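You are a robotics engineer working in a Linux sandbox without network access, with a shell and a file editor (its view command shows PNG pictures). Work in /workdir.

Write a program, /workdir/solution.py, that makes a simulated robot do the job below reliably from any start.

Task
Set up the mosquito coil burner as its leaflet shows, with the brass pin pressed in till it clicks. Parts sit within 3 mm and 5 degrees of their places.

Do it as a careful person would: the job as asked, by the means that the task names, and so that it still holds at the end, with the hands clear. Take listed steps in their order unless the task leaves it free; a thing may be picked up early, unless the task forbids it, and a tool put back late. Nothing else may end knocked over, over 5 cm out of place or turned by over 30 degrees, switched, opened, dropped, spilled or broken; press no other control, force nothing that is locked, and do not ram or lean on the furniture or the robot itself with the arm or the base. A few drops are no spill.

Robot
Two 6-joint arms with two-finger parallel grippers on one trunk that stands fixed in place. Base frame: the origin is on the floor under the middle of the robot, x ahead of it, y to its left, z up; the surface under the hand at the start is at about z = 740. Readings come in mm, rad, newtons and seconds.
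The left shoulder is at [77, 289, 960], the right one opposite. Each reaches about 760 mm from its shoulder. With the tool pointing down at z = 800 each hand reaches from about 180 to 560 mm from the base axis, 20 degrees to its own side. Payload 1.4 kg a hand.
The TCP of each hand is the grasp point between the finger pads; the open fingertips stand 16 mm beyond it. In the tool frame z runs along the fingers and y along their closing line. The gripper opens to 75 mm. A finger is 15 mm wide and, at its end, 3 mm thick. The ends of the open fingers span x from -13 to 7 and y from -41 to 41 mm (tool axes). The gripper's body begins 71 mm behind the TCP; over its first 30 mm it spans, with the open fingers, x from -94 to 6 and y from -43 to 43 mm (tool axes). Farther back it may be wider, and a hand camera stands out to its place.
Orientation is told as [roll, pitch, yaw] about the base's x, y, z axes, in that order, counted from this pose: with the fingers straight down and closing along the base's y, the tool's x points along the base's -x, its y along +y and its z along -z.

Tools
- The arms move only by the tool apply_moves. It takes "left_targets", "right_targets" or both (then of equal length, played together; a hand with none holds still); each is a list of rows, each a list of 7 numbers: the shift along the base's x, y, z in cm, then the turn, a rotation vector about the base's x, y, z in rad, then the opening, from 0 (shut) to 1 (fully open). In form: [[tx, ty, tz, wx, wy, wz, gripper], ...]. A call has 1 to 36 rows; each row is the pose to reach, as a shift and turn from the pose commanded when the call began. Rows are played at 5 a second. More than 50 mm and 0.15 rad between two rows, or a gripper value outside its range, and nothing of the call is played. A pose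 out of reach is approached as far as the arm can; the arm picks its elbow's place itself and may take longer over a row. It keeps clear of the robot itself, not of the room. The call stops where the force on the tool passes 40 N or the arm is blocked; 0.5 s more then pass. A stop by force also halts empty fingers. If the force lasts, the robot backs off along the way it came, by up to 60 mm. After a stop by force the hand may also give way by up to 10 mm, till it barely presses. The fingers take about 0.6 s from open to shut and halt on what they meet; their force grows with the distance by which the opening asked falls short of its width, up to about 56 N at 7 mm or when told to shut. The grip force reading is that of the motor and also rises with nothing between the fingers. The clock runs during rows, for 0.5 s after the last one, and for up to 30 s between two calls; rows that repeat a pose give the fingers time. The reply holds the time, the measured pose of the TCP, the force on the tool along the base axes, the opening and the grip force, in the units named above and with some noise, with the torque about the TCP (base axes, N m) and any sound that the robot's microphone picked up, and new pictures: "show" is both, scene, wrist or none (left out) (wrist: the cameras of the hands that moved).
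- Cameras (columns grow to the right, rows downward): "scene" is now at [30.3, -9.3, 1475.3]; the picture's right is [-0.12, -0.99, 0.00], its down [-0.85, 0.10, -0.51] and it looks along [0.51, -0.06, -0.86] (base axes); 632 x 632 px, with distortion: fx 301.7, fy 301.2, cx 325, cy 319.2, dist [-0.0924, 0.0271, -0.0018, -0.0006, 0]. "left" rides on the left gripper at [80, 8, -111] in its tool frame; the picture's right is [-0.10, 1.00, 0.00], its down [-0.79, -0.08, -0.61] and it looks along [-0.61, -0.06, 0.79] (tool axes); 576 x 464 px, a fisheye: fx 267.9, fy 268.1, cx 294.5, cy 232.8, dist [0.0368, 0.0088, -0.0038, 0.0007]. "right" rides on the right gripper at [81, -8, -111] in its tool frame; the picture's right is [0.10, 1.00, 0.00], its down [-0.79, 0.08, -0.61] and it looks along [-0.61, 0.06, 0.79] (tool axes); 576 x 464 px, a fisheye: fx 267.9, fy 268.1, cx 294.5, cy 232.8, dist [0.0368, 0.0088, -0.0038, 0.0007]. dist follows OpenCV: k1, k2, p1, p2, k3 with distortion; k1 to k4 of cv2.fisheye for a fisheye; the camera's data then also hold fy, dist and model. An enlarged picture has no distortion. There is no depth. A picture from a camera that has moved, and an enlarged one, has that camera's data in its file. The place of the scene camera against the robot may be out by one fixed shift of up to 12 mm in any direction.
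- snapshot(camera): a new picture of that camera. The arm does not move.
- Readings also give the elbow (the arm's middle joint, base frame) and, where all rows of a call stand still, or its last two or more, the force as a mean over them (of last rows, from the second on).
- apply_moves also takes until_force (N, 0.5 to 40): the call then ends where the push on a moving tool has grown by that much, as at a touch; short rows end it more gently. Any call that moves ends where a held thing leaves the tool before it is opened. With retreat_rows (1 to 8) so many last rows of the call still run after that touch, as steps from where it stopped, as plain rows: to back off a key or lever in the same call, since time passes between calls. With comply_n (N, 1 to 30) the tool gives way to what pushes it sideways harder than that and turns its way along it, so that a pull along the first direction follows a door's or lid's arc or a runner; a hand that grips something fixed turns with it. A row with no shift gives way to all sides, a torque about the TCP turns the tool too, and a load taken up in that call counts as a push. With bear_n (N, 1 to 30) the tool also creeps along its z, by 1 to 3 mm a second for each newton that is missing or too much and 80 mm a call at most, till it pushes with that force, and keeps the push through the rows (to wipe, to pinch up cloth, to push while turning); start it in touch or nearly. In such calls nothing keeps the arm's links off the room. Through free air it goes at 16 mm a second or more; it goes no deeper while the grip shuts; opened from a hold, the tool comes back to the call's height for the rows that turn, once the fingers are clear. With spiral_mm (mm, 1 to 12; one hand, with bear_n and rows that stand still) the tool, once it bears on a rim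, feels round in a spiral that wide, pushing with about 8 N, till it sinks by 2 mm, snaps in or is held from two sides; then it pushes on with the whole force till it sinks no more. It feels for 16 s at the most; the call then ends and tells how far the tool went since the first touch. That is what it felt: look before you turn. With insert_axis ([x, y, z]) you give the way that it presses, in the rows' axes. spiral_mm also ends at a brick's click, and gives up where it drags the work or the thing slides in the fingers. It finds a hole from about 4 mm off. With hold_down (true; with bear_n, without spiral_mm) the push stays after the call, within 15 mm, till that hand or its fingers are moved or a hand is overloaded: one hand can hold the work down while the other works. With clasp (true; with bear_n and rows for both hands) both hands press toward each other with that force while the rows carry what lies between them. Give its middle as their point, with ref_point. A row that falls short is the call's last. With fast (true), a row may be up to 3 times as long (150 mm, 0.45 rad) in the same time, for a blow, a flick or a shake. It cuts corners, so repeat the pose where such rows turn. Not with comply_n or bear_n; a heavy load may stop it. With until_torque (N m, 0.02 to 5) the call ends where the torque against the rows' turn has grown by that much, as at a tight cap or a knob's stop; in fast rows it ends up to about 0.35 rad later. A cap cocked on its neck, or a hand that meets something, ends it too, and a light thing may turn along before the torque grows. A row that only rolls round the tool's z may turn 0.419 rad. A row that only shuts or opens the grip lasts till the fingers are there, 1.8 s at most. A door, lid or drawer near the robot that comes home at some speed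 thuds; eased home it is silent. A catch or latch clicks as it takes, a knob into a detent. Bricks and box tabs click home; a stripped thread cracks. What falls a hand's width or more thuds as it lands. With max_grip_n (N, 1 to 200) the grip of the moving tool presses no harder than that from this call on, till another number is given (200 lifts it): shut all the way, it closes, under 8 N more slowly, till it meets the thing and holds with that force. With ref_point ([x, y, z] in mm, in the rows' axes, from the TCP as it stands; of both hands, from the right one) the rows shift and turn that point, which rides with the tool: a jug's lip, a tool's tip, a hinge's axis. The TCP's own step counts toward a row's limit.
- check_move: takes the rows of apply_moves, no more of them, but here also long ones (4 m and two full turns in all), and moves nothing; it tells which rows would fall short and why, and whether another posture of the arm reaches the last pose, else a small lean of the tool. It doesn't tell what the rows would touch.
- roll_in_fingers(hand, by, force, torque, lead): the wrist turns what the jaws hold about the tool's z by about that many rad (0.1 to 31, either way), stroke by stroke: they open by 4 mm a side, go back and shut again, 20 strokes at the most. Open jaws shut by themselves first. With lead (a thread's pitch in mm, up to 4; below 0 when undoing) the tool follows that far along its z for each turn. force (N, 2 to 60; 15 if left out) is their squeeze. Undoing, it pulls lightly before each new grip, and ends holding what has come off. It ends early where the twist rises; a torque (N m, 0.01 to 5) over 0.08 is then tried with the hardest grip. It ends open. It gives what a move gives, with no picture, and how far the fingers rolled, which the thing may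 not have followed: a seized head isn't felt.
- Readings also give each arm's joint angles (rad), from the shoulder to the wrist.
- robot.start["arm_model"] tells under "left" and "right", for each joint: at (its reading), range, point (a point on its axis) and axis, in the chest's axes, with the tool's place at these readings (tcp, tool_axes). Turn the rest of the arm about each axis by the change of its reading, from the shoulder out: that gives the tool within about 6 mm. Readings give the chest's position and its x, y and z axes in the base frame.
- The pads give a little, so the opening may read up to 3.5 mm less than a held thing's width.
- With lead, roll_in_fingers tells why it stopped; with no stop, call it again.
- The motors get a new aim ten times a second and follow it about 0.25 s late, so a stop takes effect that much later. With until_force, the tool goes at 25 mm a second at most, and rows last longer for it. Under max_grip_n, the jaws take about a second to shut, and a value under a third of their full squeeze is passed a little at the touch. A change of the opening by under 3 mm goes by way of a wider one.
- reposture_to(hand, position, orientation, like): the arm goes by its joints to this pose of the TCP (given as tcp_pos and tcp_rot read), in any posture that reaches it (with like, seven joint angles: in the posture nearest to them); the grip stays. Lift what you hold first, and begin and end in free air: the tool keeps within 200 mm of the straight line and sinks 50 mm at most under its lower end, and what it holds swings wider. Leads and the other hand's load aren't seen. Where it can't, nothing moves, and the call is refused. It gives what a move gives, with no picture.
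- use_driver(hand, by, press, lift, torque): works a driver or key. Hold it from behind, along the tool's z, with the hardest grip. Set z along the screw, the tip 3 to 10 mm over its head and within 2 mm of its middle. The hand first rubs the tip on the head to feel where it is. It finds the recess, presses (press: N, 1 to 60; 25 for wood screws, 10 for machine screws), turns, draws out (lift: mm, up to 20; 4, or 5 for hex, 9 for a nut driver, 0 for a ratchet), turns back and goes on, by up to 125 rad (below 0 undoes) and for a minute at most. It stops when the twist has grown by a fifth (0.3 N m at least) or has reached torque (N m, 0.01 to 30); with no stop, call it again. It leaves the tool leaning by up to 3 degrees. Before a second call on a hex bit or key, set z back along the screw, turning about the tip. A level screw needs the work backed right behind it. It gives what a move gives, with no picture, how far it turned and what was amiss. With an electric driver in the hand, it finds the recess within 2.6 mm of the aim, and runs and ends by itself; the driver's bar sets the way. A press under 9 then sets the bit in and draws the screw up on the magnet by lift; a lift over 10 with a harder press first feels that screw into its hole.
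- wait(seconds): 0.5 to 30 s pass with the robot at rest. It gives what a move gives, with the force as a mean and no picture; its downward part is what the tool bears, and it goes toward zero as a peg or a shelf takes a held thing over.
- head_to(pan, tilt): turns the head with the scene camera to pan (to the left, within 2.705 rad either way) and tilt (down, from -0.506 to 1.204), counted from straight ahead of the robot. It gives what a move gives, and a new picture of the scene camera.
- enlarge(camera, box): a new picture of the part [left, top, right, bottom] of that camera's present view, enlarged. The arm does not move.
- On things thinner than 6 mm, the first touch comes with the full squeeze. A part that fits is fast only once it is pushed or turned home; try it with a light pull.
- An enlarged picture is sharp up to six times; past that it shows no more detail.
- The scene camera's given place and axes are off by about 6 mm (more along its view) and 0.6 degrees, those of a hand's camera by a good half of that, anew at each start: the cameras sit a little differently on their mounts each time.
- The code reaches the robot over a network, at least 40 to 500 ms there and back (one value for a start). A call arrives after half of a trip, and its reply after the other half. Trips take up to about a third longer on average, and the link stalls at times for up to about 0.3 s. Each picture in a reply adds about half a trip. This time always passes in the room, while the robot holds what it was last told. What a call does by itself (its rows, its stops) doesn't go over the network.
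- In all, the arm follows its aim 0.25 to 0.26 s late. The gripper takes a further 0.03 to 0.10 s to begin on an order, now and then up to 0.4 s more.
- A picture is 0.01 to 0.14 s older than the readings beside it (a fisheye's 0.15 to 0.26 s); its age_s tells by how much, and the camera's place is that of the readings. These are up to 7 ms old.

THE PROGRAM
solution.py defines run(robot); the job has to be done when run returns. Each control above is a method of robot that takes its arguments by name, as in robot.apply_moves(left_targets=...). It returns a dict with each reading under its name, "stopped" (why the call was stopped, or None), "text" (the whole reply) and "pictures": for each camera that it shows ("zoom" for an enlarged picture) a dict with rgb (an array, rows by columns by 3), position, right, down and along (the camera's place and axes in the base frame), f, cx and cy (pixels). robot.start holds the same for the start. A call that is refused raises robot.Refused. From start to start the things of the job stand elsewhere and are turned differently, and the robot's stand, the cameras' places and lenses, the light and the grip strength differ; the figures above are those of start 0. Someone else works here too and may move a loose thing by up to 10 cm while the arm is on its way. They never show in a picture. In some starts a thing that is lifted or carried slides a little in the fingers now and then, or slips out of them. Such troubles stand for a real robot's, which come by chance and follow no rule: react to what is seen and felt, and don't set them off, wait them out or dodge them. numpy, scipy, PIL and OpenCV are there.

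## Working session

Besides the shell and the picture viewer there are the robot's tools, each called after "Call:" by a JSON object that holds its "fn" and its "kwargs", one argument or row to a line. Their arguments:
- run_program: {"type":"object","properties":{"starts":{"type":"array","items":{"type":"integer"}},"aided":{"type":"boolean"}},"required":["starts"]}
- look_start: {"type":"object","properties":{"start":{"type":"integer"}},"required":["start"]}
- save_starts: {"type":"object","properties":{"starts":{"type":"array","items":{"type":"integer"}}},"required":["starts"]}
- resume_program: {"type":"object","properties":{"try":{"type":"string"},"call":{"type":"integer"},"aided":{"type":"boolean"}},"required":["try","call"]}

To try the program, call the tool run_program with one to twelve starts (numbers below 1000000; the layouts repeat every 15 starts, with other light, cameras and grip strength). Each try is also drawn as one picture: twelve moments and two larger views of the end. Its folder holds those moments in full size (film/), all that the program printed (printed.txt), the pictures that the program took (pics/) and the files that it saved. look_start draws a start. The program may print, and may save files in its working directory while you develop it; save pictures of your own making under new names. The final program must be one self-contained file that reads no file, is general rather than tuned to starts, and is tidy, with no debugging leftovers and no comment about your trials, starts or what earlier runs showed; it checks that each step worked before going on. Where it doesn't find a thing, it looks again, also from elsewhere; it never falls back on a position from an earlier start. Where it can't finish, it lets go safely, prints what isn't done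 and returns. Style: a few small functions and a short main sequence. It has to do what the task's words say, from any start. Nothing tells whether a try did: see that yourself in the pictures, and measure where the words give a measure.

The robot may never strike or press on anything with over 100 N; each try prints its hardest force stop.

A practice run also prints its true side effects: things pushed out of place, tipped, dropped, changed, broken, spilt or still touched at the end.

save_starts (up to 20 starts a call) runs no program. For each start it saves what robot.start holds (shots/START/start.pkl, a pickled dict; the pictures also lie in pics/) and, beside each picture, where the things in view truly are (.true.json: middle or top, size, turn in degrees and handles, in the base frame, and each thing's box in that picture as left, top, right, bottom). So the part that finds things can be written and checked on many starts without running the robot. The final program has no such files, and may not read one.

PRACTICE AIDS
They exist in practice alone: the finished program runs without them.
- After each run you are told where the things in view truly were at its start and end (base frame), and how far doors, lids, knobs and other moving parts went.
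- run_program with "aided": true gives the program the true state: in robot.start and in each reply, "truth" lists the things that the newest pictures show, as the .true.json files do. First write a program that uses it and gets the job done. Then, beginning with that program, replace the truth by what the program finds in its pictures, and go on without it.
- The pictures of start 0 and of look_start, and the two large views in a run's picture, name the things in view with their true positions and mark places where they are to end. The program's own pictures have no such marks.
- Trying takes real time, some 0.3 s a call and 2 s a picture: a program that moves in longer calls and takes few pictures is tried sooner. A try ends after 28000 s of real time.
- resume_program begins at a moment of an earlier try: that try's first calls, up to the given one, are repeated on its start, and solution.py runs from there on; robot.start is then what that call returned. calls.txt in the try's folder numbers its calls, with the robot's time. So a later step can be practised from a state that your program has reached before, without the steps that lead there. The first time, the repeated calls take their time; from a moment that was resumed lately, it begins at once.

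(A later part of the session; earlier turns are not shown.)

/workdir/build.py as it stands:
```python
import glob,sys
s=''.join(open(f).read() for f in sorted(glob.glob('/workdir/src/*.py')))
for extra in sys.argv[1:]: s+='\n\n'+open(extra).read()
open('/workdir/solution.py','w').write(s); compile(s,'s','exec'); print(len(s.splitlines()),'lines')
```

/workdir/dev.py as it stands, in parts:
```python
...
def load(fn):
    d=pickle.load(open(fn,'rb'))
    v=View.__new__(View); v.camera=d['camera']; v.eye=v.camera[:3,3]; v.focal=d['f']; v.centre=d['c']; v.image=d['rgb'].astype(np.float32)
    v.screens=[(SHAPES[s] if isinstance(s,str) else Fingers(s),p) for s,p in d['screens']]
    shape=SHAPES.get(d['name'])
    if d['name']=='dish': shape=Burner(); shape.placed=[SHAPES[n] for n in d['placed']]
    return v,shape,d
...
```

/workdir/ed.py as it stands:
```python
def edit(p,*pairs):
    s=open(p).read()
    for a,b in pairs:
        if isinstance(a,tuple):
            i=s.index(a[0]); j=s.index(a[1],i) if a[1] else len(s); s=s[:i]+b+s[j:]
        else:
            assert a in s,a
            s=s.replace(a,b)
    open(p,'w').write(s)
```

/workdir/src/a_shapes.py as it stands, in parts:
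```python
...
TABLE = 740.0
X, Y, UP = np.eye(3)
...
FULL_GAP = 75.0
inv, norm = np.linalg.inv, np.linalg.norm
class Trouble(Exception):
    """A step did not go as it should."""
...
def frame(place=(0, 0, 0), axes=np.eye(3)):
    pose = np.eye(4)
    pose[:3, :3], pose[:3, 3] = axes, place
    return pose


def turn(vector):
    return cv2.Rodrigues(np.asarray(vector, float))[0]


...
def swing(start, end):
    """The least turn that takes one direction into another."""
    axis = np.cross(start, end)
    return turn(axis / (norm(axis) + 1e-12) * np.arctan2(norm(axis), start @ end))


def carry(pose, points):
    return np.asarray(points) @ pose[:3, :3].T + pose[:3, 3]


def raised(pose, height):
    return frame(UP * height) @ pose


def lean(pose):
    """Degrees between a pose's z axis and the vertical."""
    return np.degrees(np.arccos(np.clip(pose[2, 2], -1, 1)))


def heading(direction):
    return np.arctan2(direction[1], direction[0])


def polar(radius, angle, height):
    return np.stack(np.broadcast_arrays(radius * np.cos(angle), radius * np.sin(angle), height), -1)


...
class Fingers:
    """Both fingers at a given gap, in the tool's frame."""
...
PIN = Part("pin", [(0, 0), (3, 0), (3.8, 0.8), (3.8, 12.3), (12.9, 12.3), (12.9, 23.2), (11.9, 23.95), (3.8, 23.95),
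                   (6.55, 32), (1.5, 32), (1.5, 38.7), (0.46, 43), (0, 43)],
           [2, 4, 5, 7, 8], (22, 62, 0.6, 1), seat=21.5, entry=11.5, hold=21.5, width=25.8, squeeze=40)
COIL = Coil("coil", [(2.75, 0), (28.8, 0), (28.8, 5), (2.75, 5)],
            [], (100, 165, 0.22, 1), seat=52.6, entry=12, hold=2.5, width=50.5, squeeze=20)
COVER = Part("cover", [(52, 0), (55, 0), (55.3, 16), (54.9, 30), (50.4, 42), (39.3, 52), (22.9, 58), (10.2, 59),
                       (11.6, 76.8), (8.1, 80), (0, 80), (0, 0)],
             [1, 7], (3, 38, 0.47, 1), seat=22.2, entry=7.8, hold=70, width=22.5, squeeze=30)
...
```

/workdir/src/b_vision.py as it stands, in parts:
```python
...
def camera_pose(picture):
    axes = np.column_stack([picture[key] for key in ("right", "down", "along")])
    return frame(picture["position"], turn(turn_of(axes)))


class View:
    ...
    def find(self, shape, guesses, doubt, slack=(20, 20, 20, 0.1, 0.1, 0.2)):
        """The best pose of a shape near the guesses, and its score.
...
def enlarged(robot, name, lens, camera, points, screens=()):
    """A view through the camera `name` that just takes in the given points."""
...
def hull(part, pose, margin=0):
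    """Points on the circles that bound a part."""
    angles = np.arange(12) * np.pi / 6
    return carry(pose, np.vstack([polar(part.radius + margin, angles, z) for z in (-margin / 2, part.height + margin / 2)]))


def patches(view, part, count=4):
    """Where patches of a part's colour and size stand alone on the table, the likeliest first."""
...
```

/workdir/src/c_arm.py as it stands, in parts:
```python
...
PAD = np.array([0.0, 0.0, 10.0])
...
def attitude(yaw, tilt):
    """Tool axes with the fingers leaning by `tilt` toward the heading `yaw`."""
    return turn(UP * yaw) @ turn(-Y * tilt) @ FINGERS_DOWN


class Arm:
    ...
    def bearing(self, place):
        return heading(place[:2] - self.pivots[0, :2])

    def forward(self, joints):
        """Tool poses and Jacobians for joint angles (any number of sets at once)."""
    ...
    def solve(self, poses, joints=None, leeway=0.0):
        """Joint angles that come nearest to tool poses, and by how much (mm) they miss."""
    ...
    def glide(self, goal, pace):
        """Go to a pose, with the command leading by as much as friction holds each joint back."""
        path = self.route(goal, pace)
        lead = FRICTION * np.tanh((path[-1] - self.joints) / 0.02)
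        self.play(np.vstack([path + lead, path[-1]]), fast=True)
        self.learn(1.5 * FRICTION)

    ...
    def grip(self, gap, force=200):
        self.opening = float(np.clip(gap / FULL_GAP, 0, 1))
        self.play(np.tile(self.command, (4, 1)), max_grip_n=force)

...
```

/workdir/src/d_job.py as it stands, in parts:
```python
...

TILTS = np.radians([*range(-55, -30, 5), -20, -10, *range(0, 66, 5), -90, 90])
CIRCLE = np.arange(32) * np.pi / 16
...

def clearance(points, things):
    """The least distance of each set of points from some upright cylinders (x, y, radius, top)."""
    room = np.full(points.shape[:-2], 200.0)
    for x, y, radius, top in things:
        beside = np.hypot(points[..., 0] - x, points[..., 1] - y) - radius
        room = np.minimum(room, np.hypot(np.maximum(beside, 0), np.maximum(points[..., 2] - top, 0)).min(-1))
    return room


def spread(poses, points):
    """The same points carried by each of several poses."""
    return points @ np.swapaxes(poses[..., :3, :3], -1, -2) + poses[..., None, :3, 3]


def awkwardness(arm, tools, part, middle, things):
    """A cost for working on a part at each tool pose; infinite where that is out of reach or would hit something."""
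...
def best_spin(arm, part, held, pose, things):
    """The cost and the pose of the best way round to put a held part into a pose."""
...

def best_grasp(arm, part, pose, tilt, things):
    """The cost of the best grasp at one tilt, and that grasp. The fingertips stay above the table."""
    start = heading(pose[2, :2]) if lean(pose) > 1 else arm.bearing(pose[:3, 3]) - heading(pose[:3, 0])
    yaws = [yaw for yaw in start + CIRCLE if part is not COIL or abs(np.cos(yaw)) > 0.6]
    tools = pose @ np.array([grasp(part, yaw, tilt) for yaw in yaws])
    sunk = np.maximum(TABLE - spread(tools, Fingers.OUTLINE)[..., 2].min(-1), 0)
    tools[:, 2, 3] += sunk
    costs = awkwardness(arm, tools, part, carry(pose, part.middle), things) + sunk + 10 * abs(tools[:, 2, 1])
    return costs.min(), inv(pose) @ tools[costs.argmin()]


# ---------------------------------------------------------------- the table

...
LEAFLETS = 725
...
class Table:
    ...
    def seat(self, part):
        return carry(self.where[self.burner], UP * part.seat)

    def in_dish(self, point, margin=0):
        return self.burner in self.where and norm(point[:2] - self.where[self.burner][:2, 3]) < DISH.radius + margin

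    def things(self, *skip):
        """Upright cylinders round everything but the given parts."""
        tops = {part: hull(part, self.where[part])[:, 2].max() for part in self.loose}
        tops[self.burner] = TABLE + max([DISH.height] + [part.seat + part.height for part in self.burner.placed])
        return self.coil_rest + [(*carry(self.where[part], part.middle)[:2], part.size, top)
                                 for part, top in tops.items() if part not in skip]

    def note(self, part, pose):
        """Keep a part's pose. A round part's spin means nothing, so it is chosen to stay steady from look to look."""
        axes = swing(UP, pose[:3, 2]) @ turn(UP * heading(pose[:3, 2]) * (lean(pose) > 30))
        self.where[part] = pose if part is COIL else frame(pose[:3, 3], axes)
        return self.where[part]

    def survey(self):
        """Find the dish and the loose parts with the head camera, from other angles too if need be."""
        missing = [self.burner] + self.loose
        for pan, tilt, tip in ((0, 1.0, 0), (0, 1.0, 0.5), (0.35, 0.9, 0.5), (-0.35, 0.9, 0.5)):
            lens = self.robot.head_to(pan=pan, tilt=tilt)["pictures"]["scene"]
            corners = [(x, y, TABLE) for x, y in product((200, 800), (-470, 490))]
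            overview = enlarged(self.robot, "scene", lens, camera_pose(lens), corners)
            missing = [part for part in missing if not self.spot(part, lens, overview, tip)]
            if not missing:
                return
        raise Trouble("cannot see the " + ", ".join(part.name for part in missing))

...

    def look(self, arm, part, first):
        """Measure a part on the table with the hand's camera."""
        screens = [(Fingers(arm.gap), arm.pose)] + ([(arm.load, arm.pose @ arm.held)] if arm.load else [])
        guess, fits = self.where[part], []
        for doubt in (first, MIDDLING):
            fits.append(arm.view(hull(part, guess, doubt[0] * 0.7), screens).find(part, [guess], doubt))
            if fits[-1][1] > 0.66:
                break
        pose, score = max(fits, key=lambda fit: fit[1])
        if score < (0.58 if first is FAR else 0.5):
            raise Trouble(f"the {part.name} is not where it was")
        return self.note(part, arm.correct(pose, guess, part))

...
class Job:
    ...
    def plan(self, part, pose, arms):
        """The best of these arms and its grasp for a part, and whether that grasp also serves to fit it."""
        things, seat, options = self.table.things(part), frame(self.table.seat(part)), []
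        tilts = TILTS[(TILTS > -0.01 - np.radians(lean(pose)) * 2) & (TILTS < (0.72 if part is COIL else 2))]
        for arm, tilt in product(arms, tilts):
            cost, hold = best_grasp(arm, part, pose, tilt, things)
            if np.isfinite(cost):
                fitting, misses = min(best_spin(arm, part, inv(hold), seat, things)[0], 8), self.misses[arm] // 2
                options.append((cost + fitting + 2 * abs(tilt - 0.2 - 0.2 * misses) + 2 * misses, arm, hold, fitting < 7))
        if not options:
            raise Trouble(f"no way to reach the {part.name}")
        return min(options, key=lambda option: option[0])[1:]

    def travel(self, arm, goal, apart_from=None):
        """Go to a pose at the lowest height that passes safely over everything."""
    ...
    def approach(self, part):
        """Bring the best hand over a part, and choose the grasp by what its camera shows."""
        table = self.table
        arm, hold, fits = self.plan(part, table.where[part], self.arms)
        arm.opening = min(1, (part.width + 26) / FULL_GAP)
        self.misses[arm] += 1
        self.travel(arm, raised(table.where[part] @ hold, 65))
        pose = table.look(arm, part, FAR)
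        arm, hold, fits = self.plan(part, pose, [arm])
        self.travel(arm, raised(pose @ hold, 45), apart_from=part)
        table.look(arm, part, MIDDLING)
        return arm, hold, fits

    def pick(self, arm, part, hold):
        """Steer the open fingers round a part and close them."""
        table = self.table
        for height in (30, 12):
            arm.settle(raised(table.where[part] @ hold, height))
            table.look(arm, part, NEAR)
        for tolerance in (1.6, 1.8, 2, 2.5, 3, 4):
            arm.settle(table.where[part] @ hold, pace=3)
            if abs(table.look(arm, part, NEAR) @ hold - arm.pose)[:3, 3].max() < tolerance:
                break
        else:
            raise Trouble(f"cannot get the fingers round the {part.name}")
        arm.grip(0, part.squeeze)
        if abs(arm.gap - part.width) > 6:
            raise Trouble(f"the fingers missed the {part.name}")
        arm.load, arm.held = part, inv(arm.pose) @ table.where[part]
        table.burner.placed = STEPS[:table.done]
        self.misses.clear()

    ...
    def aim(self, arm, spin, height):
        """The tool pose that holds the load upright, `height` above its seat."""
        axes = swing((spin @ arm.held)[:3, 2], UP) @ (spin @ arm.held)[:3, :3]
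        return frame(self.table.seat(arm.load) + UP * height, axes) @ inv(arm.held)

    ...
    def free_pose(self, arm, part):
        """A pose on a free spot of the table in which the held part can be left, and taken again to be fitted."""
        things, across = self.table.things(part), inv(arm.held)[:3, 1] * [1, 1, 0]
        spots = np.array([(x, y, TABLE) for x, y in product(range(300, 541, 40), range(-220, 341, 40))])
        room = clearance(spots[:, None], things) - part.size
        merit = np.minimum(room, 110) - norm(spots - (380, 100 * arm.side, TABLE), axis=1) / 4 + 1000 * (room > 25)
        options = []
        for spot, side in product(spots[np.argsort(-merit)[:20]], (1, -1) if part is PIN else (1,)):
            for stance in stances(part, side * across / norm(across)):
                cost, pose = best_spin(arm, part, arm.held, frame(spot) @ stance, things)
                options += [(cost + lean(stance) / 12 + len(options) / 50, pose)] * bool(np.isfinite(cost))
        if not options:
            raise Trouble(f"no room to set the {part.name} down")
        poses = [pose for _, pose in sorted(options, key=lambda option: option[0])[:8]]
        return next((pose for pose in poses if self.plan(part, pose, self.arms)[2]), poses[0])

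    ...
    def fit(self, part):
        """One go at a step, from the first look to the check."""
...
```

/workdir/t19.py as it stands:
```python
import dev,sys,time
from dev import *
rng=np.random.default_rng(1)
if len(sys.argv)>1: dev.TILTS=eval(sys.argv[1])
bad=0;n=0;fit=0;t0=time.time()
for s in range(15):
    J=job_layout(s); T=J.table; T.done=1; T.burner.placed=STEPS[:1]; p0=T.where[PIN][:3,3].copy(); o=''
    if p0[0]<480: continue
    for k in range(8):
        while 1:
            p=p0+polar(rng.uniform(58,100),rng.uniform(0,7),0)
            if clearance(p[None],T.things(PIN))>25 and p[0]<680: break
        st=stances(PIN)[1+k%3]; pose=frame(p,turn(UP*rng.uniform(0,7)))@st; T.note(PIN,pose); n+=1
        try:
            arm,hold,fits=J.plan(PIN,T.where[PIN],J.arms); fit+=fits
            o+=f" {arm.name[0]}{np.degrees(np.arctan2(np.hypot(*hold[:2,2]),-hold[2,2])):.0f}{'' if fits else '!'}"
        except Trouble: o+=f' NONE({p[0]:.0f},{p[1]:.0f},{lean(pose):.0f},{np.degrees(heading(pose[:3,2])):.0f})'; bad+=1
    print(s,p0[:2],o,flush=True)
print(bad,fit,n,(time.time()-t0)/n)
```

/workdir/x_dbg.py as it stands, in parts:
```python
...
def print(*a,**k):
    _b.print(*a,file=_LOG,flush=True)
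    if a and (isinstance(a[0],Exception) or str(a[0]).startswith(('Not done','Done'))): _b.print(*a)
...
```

```bash
cd /workdir; cp -r src tmp/src_031; python3 - <<'E'
from ed import edit
edit('src/d_job.py',
(('TILTS = np.radians(','def clearance'),'''TILTS = np.radians(range(-55, 66, 5))
CIRCLE = np.arange(32) * np.pi / 16
SPINS = np.array([frame(axes=turn(UP * angle)) for angle in CIRCLE])


def resting(part, axes):
    """The pose in which a part, turned so, touches the plane z = 0 with its middle above the origin."""
    r, z = (part.section - [0, part.height / 2]).T
    return frame(UP * (r * norm(axes[:2, 2]) - z * axes[2, 2]).max(), axes) @ frame(-part.middle)


def stances(part, across=Y):
    """The ways in which a part may rest on the table: the pin may also lie, tipped about `across`."""
    return [resting(part, turn(across * angle)) for angle in np.radians([0, 51.6, 90, 122.1] if part is PIN else [0])]


def grasp(part, pose, yaw, tilt):
    """The tool's pose when it holds a part, with the fingers closing level."""
    spot = UP * part.hold
    if part is COIL:
        spot = spot + polar(1.9, (heading(polar(1, yaw, 0) @ pose[:3, :3]) + np.pi / 2) % np.pi + np.pi, 0)
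    return frame(carry(pose, spot), attitude(yaw, tilt)) @ frame(-PAD)


'''),
(('def best_grasp(','# ---------------------------------------------------------------- the table'),'''def best_grasp(arm, part, pose, tilt, things, liked):
    """The cost of the best grasp at one tilt, and that grasp in the part's frame.

    It is best square to the part's axis, slanting by `liked` to it, and off the coil's loose end.
    """
    start = heading(pose[:3, 2]) if lean(pose) > 8 else arm.bearing(pose[:3, 3])
    tools = np.array([grasp(part, pose, yaw, tilt) for yaw in start + CIRCLE])
    sunk = np.maximum(TABLE - spread(tools, Fingers.OUTLINE)[..., 2].min(-1), 0)
    tools[:, 2, 3] += sunk
    holds = inv(pose) @ tools
    slants, skews = np.arctan2(-holds[:, 2, 0], -holds[:, 2, 2]), abs(holds[:, 2, 1])
    costs = awkwardness(arm, tools, part, carry(pose, part.middle), things) + sunk + 15 * skews + 2 * abs(slants - liked)
    if part is COIL:
        costs += 12 * (abs(holds[:, 1, 1]) < 0.6) + 12 * (slants > 0.72)
    return costs.min(), holds[costs.argmin()]


'''),
(('        tilts = TILTS[','        if not options:\n            raise Trouble(f"no way'),'''        for arm, tilt in product(arms, TILTS[TILTS > -0.01 - np.radians(lean(pose))]):
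            misses = self.misses[arm] // 2
            cost, hold = best_grasp(arm, part, pose, tilt, things, 0.2 + 0.2 * misses)
            if np.isfinite(cost):
                fitting = min(best_spin(arm, part, inv(hold), seat, things)[0], 8)
                options.append((cost + fitting + 2 * misses, arm, hold, fitting < 7))
'''),
('''        arm.opening = min(1, (part.width + 26) / FULL_GAP)
        self.misses[arm] += 1
''','''        arm.opening = min(1, (part.width + 26 + 16 * (lean(table.where[part]) > 30)) / FULL_GAP)
        self.misses[arm] += 1
'''),
('''        if abs(arm.gap - part.width) > 6:''','''        if not -6 < arm.gap - part.width < 6 + 25 * abs(hold[2, 1]):'''),
(("        things, across = self.table.things(part), inv(arm.held)[:3, 1] * [1, 1, 0]","        if not options:\n            raise Trouble(f\"no room"),'''        things, across = self.table.things(part), polar(1, heading(inv(arm.held)[:3, 1]), 0)
        ways = [(lean(way) / 12, way) for way in stances(part, across) + stances(part, -across)[1:]]
        ways.append((12, resting(part, (arm.pose @ arm.held)[:3, :3])))
        spots = np.array([(x, y, TABLE) for x, y in product(range(300, 541, 40), range(-220, 341, 40))])
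        room = clearance(spots[:, None], things) - part.size
        merit = np.minimum(room, 110) - norm(spots - (380, 100 * arm.side, TABLE), axis=1) / 4 + 1000 * (room > 25)
        options = []
        for (rank, spot), (drawback, way) in product(enumerate(spots[np.argsort(-merit)[:20]]), ways):
            cost, pose = best_spin(arm, part, arm.held, frame(spot) @ way, things)
            options += [(cost + drawback + rank / 12, pose)] * bool(np.isfinite(cost))
'''),
)
E
python3 t19.py & python3 t17.py > tmp/o2; wait; cat tmp/o2
```

```text
2 [500.  94.]  l52 r55 l80! l17 r55 l117! r11 l55
3 [ 645. -182.]  r52 r118! r152! r82! r67! r100! r51! r63!
4 [ 496. -214.]  r12 r45 r122! r27 r60 r82! r12 r45
6 [ 505. -199.]  r52 l45 r122! r57 r56 r82! r17 r60
7 [530. 237.]  l9 l120! l97! l92! l105! l77! l52 l75!
8 [569.  83.]  l87! l74! l147! l52 l51 l139! l52 l126!
9 [610.  16.]  l91! l106! r80! r17 l82! l158! l85! l58!
11 [ 605. -194.]  r97! r120! r147! l9 r126! r147! r57 r130!
13 [ 596. -258.]  r32 r130! r160! r22 r40 r78! r22 r55
0 32 72 1.642993648846944
0  pan r25/1.40 r30/1.45      pin r20/2.43 r20/2.34       coil r20/1.64 r20/1.48      over l50/1.64 l50/1.49      0.6
1  pan r40/1.43 r40/1.26      pin r15/1.88 r15/1.77       coil r15/1.52 r15/1.35      over l45/1.45 l50/1.42      0.6
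2  pan l15/2.08 l15/1.96      pin l20/1.35 l30/1.30       coil r40/1.34 r40/1.15      over l35/1.34 l40/1.32      0.6
3  pan l25/2.27 l25/2.17      pin r45/1.39 r45/1.20       coil r15/1.43 r20/1.41      over r40/1.34 r50/1.38      0.5
4  pan l10/1.34 l20/1.48      pin r10/1.43 r15/1.41       coil r40/1.41 r40/1.26      over l50/1.41 l55/1.36      0.5
5  pan l30/1.35 l35/1.33      pin r15/2.48 r15/2.39       coil r20/1.35 r25/1.34      over l55/1.34 l60/1.29      0.5
6  pan l10/1.48 l15/1.47      pin r25/1.77 r25/1.62       coil r25/1.45 r25/1.31      over r55/1.28 r60/1.19      0.5
7  pan l45/0.83 l45/0.58      pin l30/1.70 l30/1.47       coil r30/1.81 r30/1.70      over l15/1.38 l20/1.37      0.7
8  pan l10/1.87 l10/1.74      pin l35/1.43 l40/1.40       coil r20/1.73 r20/1.65      over l40/1.38 l45/1.35      0.5
9  pan l20/2.40 l20/2.29      pin l45/1.01 l45/0.73       coil r35/1.78 r30/1.53      over l30/1.42 l35/1.41      0.6
10  pan l15/1.34 l20/1.32      pin r15/2.06 r15/1.95       coil r25/1.38 r30/1.37      over r45/1.34 r50/1.32      0.5
11  pan l20/2.20 l20/2.09      pin r30/1.26 r40/1.37       coil r10/1.80 r10/1.66      over l40/1.45 l45/1.43      0.5
12  pan r45/0.82 r50/0.79      pin r35/2.26 r35/2.15       coil r35/2.38 r35/2.27      over l25/1.68 l25/1.53      0.6
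13  pan l10/1.38 l15/1.37      pin r30/1.40 r35/1.37       coil r20/1.76 r15/1.48      over l60/0.98 l65/0.86      0.4
14  pan l25/1.80 l25/1.66      pin l45/1.43 l45/1.35       coil r35/1.97 r30/1.73      over r65/0.89 r65/0.60      0.5
```

```bash
cd /workdir; python3 - <<'E'
from ed import edit
edit('src/d_job.py',
('''def grasp(part, pose, yaw, tilt):''','''def tumbles(part):
    """The ways in which a part that fell may lean on something."""
    return [resting(part, turn(Y * angle)) for angle in np.radians(range(12, {PIN: 170, COIL: 75}.get(part, 40), 12))]


def grasp(part, pose, yaw, tilt):'''),
(('        for pan, tilt, tip in (','    def look(self, arm, part, first)'),'''        for pan, tilt, least in ((0, 1.0, 0.66), (0.35, 0.9, 0.6), (-0.35, 0.9, 0.55)):
            lens = self.robot.head_to(pan=pan, tilt=tilt)["pictures"]["scene"]
            corners = [(x, y, TABLE) for x, y in product((200, 800), (-470, 490))]
            overview = enlarged(self.robot, "scene", lens, camera_pose(lens), corners)
            missing = [part for part in missing if not self.spot(part, lens, overview, least)]
            if not missing:
                return
        raise Trouble("cannot see the " + ", ".join(part.name for part in missing))

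    def spot(self, part, lens, overview, least):
        """Look closely at each patch of the part's colour, and note the one that has its shape."""
        best, camera = (least, None), raised(overview.camera, self.head_error)
        places = [place + UP * self.head_error for place in patches(overview, part)]
        places += [carry(self.where[part], part.middle)] if part in self.where else []
        screens = [(self.burner, self.where[self.burner])] if part is not self.burner and self.burner in self.where else []
        for (ways, play), place in product(((stances(part), 0.02), (tumbles(part), 0.15)), places):
            view = enlarged(self.robot, "scene", lens, camera, hull(part, frame(place - part.middle), 40), screens)
            for way in ways:
                turns = product(SPINS[::2 if lean(way) > 1 else 32], SPINS[::2 if part is COIL else 32])
                guesses = [frame(place - carry(way, part.middle)) @ outer @ way @ inner for outer, inner in turns]
                pose, score = view.find(part, guesses, (35, 45 * (part is not PIN), 0), (20, 20, 20, play, play, 0.3))
                best = max(best, (score - play / 4 - 0.15 * (pose[0, 3] > LEAFLETS), pose), key=lambda fit: fit[0])
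            if best[0] > 0.79:
                break
        if best[1] is not None:
            self.ground(part, best[1], camera[:3, 3])
        return best[1] is not None

    def ground(self, part, pose, eye):
        """Note a pose that the head camera saw. Its distance is unsure, so the table's height decides where it can."""
        middle, axes = carry(pose, part.middle), pose[:3, :3]
        for stance in stances(part):
            if abs(lean(pose) - lean(stance)) < 5:
                axes = swing(axes[:, 2], polar(stance[0, 2], heading(axes[:, 2]), stance[2, 2])) @ axes
        height = TABLE + carry(resting(part, axes), part.middle)[2]
        if part is self.burner:
            self.head_error += height - middle[2]
            middle[2] = height
        elif part in (PIN, COVER) or middle[2] < height + 10:
            middle += (middle - eye) * (height + 20 * self.in_dish(middle) - middle[2]) / (middle - eye)[2]
        elif part is COIL and not self.coil_rest:
            self.coil_rest = [(*carry(pose, X * x)[:2], radius, TABLE + top)
                              for x, radius, top in ((0, 10, 43), (0, 45, 18), (70, 50, 18))]
        self.note(part, frame(middle, axes) @ frame(-part.middle))

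'''),
)
E
cat > x_inj.py <<'E'
# ---- development: injected drops
import json as _json
_CFG=_json.load(open('/workdir/tmp/inject.json'))
_hover=Job.hover
def _hover2(self,arm,part):
    todo=_CFG.get('drop',{})
    if part.name in todo:
        lo,hi=todo.pop(part.name)
        rng=np.random.default_rng(int(abs(_S['start']['left_tcp_pos'][0])*10)+len(todo)+_CFG.get('seed',0))
        f=max(0,rng.uniform(lo,hi)); table=self.table
        print('INJECT drop',part.name,round(f,2)); _b.print('INJECT drop',part.name,round(f,2))
        if f>0:
            cost, pose = best_spin(arm, part, arm.held, frame(table.seat(part)), table.things(part))
            safe = max([part.entry + 30] + [p.seat + p.height + 24 - part.seat for p in table.burner.placed])
            goal=self.aim(arm,pose@inv(arm.held),safe)
            q0,q1=arm.joints,arm.solve(goal)[0]; mid=arm.forward(q0+(q1-q0)*f)[0]
            mid[2,3]=max(goal[2,3],arm.pose[2,3])
            self.travel(arm,mid)
        print('INJECT at',(arm.pose@arm.held)[:3,3])
        arm.grip(part.width+14); arm.glide(raised(arm.pose,45),20); arm.grip(0)
        raise Trouble('injected drop')
    return _hover(self,arm,part)
Job.hover=_hover2
_aim=Job.aim
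def _aim2(self,arm,spin,height):
    pose=_aim(self,arm,spin,height)
    off=_CFG.get('offset',{}).get(arm.load.name)
    if off and height<arm.load.entry+7: pose=frame(off)@pose
    return pose
Job.aim=_aim2
_release=Job.release
def _release2(self,arm):
    _CFG.get('offset',{}).pop(arm.load.name,None); return _release(self,arm)
Job.release=_release2
E
echo '{"drop":{"pin":[-0.2,0.8],"coil":[-0.2,0.8],"cover":[-0.2,0.8]}}' > tmp/inject.json; python3 build.py x_dbg.py x_inj.py
```

```text
1067 lines
```

Call:
{"fn": "run_program", "kwargs": {
  "starts": [30,31,32,33]
}}

```text
start 30: the program ran to its end; ended at 1013 s after 401 calls; force stops 0; side effects: none; picture: runs/032_start30/film.png
truly, at the start (base frame, mm): burner dish middle [513.0, -100.0, 756.0], turned 62.0 degrees; ash pan middle [363.0, 117.0, 750.0], turned 34.0 degrees; mosquito coil middle [512.0, -266.0, 778.0], turned -83.0 degrees; burner cover middle [610.0, 128.0, 780.0], turned -76.0 degrees; coil pin middle [311.0, -145.0, 761.0], turned -12.0 degrees; coil rest middle [477.0, -270.0, 761.0], turned -83.0 degrees; new drag disc middle [470.0, -530.0, 744.0], turned -90.0 degrees; reel spool middle [610.0, -505.0, 765.0], turned -90.0 degrees
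truly, at the end (base frame, mm): burner dish middle [514.0, -100.0, 756.0], turned 62.0 degrees; ash pan middle [515.0, -100.0, 762.0], turned -1.0 degrees; mosquito coil middle [515.0, -100.0, 795.0], turned 18.0 degrees; burner cover middle [513.0, -99.0, 802.0], turned -63.0 degrees; coil pin middle [514.0, -100.0, 783.0], turned -99.0 degrees; new drag disc middle [470.0, -530.0, 744.0], turned -90.0 degrees; coil rest middle [476.0, -269.0, 761.0], turned -82.0 degrees
INJECT drop pin 0.08
injected drop
the left arm was stopped: stopped in row 9 (left hand): the arm was blocked (hand on something outside); the commanded pose is now the measured one
INJECT drop coil 0.54
injected drop
the coil is not where it was
the coil is not where it was
the coil is not where it was
the coil is not where it was
no way to reach the coil
INJECT drop cover 0.71
injected drop
Done: the burner is set up.

start 31: the program ran to its end; ended at 932 s after 409 calls; force stops 0; side effects: none; picture: runs/032_start31/film.png
truly, at the start (base frame, mm): burner dish middle [396.0, 28.0, 756.0], turned -157.0 degrees; ash pan middle [601.0, -108.0, 750.0], turned 51.0 degrees; mosquito coil middle [510.0, -314.0, 778.0], turned -90.0 degrees; burner cover middle [602.0, 76.0, 780.0], turned -76.0 degrees; coil pin middle [391.0, -94.0, 761.0], turned -85.0 degrees; coil rest middle [475.0, -314.0, 761.0], turned -90.0 degrees
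truly, at the end (base frame, mm): burner dish middle [390.0, 47.0, 756.0], turned -168.0 degrees; ash pan middle [391.0, 47.0, 762.0], turned 69.0 degrees; mosquito coil middle [391.0, 48.0, 796.0], turned -59.0 degrees; burner cover middle [390.0, 47.0, 802.0], turned -90.0 degrees; coil pin middle [391.0, 47.0, 784.0], turned 154.0 degrees; new drag disc middle [470.0, -630.0, 744.0], turned -90.0 degrees; coil rest middle [475.0, -313.0, 761.0], turned -89.0 degrees
INJECT drop pin 0.21
injected drop
the left hand has met something
the right hand has met something
the right hand has met something
cannot get the fingers round the pin
the right hand has met something
the right hand has met something
INJECT drop coil 0.59
injected drop
INJECT drop cover 0.11
injected drop
Done: the burner is set up.

start 32: the program ran to its end; ended at 560 s after 268 calls; force stops 0; side effects: none; picture: runs/032_start32/film.png
truly, at the start (base frame, mm): burner dish middle [411.0, -25.0, 756.0], turned -2.0 degrees; ash pan middle [387.0, 170.0, 750.0], turned 54.0 degrees; mosquito coil middle [629.0, -164.0, 778.0], turned -91.0 degrees; burner cover middle [604.0, 169.0, 780.0], turned 80.0 degrees; coil pin middle [500.0, 94.0, 761.0], turned 156.0 degrees; coil rest middle [594.0, -164.0, 761.0], turned -91.0 degrees; new drag disc middle [470.0, -430.0, 744.0], turned -90.0 degrees
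truly, at the end (base frame, mm): burner dish middle [411.0, -25.0, 756.0], turned -2.0 degrees; ash pan middle [412.0, -25.0, 762.0], turned 32.0 degrees; mosquito coil middle [412.0, -25.0, 795.0], turned -108.0 degrees; burner cover middle [411.0, -24.0, 802.0], turned 51.0 degrees; coil pin middle [411.0, -25.0, 782.0], turned 81.0 degrees; new drag disc middle [470.0, -430.0, 744.0], turned -90.0 degrees
INJECT drop pin 0
injected drop
INJECT drop coil 0.39
injected drop
INJECT drop cover 0
injected drop
Done: the burner is set up.

start 33: the program ran to its end; ended at 738 s after 372 calls; force stops 0; side effects: none; picture: runs/032_start33/film.png
truly, at the start (base frame, mm): burner dish middle [384.0, -97.0, 756.0], turned 84.0 degrees; ash pan middle [369.0, 123.0, 750.0], turned 154.0 degrees; mosquito coil middle [524.0, -279.0, 778.0], turned -81.0 degrees; burner cover middle [572.0, -25.0, 780.0], turned -34.0 degrees; coil pin middle [645.0, -182.0, 761.0], turned 25.0 degrees; coil rest middle [490.0, -285.0, 761.0], turned -81.0 degrees; new drag disc middle [470.0, -530.0, 744.0], turned -90.0 degrees; reel spool middle [610.0, -505.0, 765.0], turned -90.0 degrees
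truly, at the end (base frame, mm): burner dish middle [384.0, -97.0, 756.0], turned 84.0 degrees; ash pan middle [384.0, -98.0, 762.0], turned 131.0 degrees; mosquito coil middle [384.0, -97.0, 795.0], turned -24.0 degrees; burner cover middle [383.0, -98.0, 802.0], turned -32.0 degrees; new drag disc middle [470.0, -530.0, 744.0], turned -90.0 degrees; coil rest middle [489.0, -282.0, 761.0], turned -79.0 degrees; reel spool middle [610.0, -505.0, 765.0], turned -90.0 degrees
INJECT drop pin 0.69
injected drop
the pin needs a new grip
INJECT drop coil 0.02
injected drop
INJECT drop cover 0.15
injected drop
Done: the burner is set up.
```

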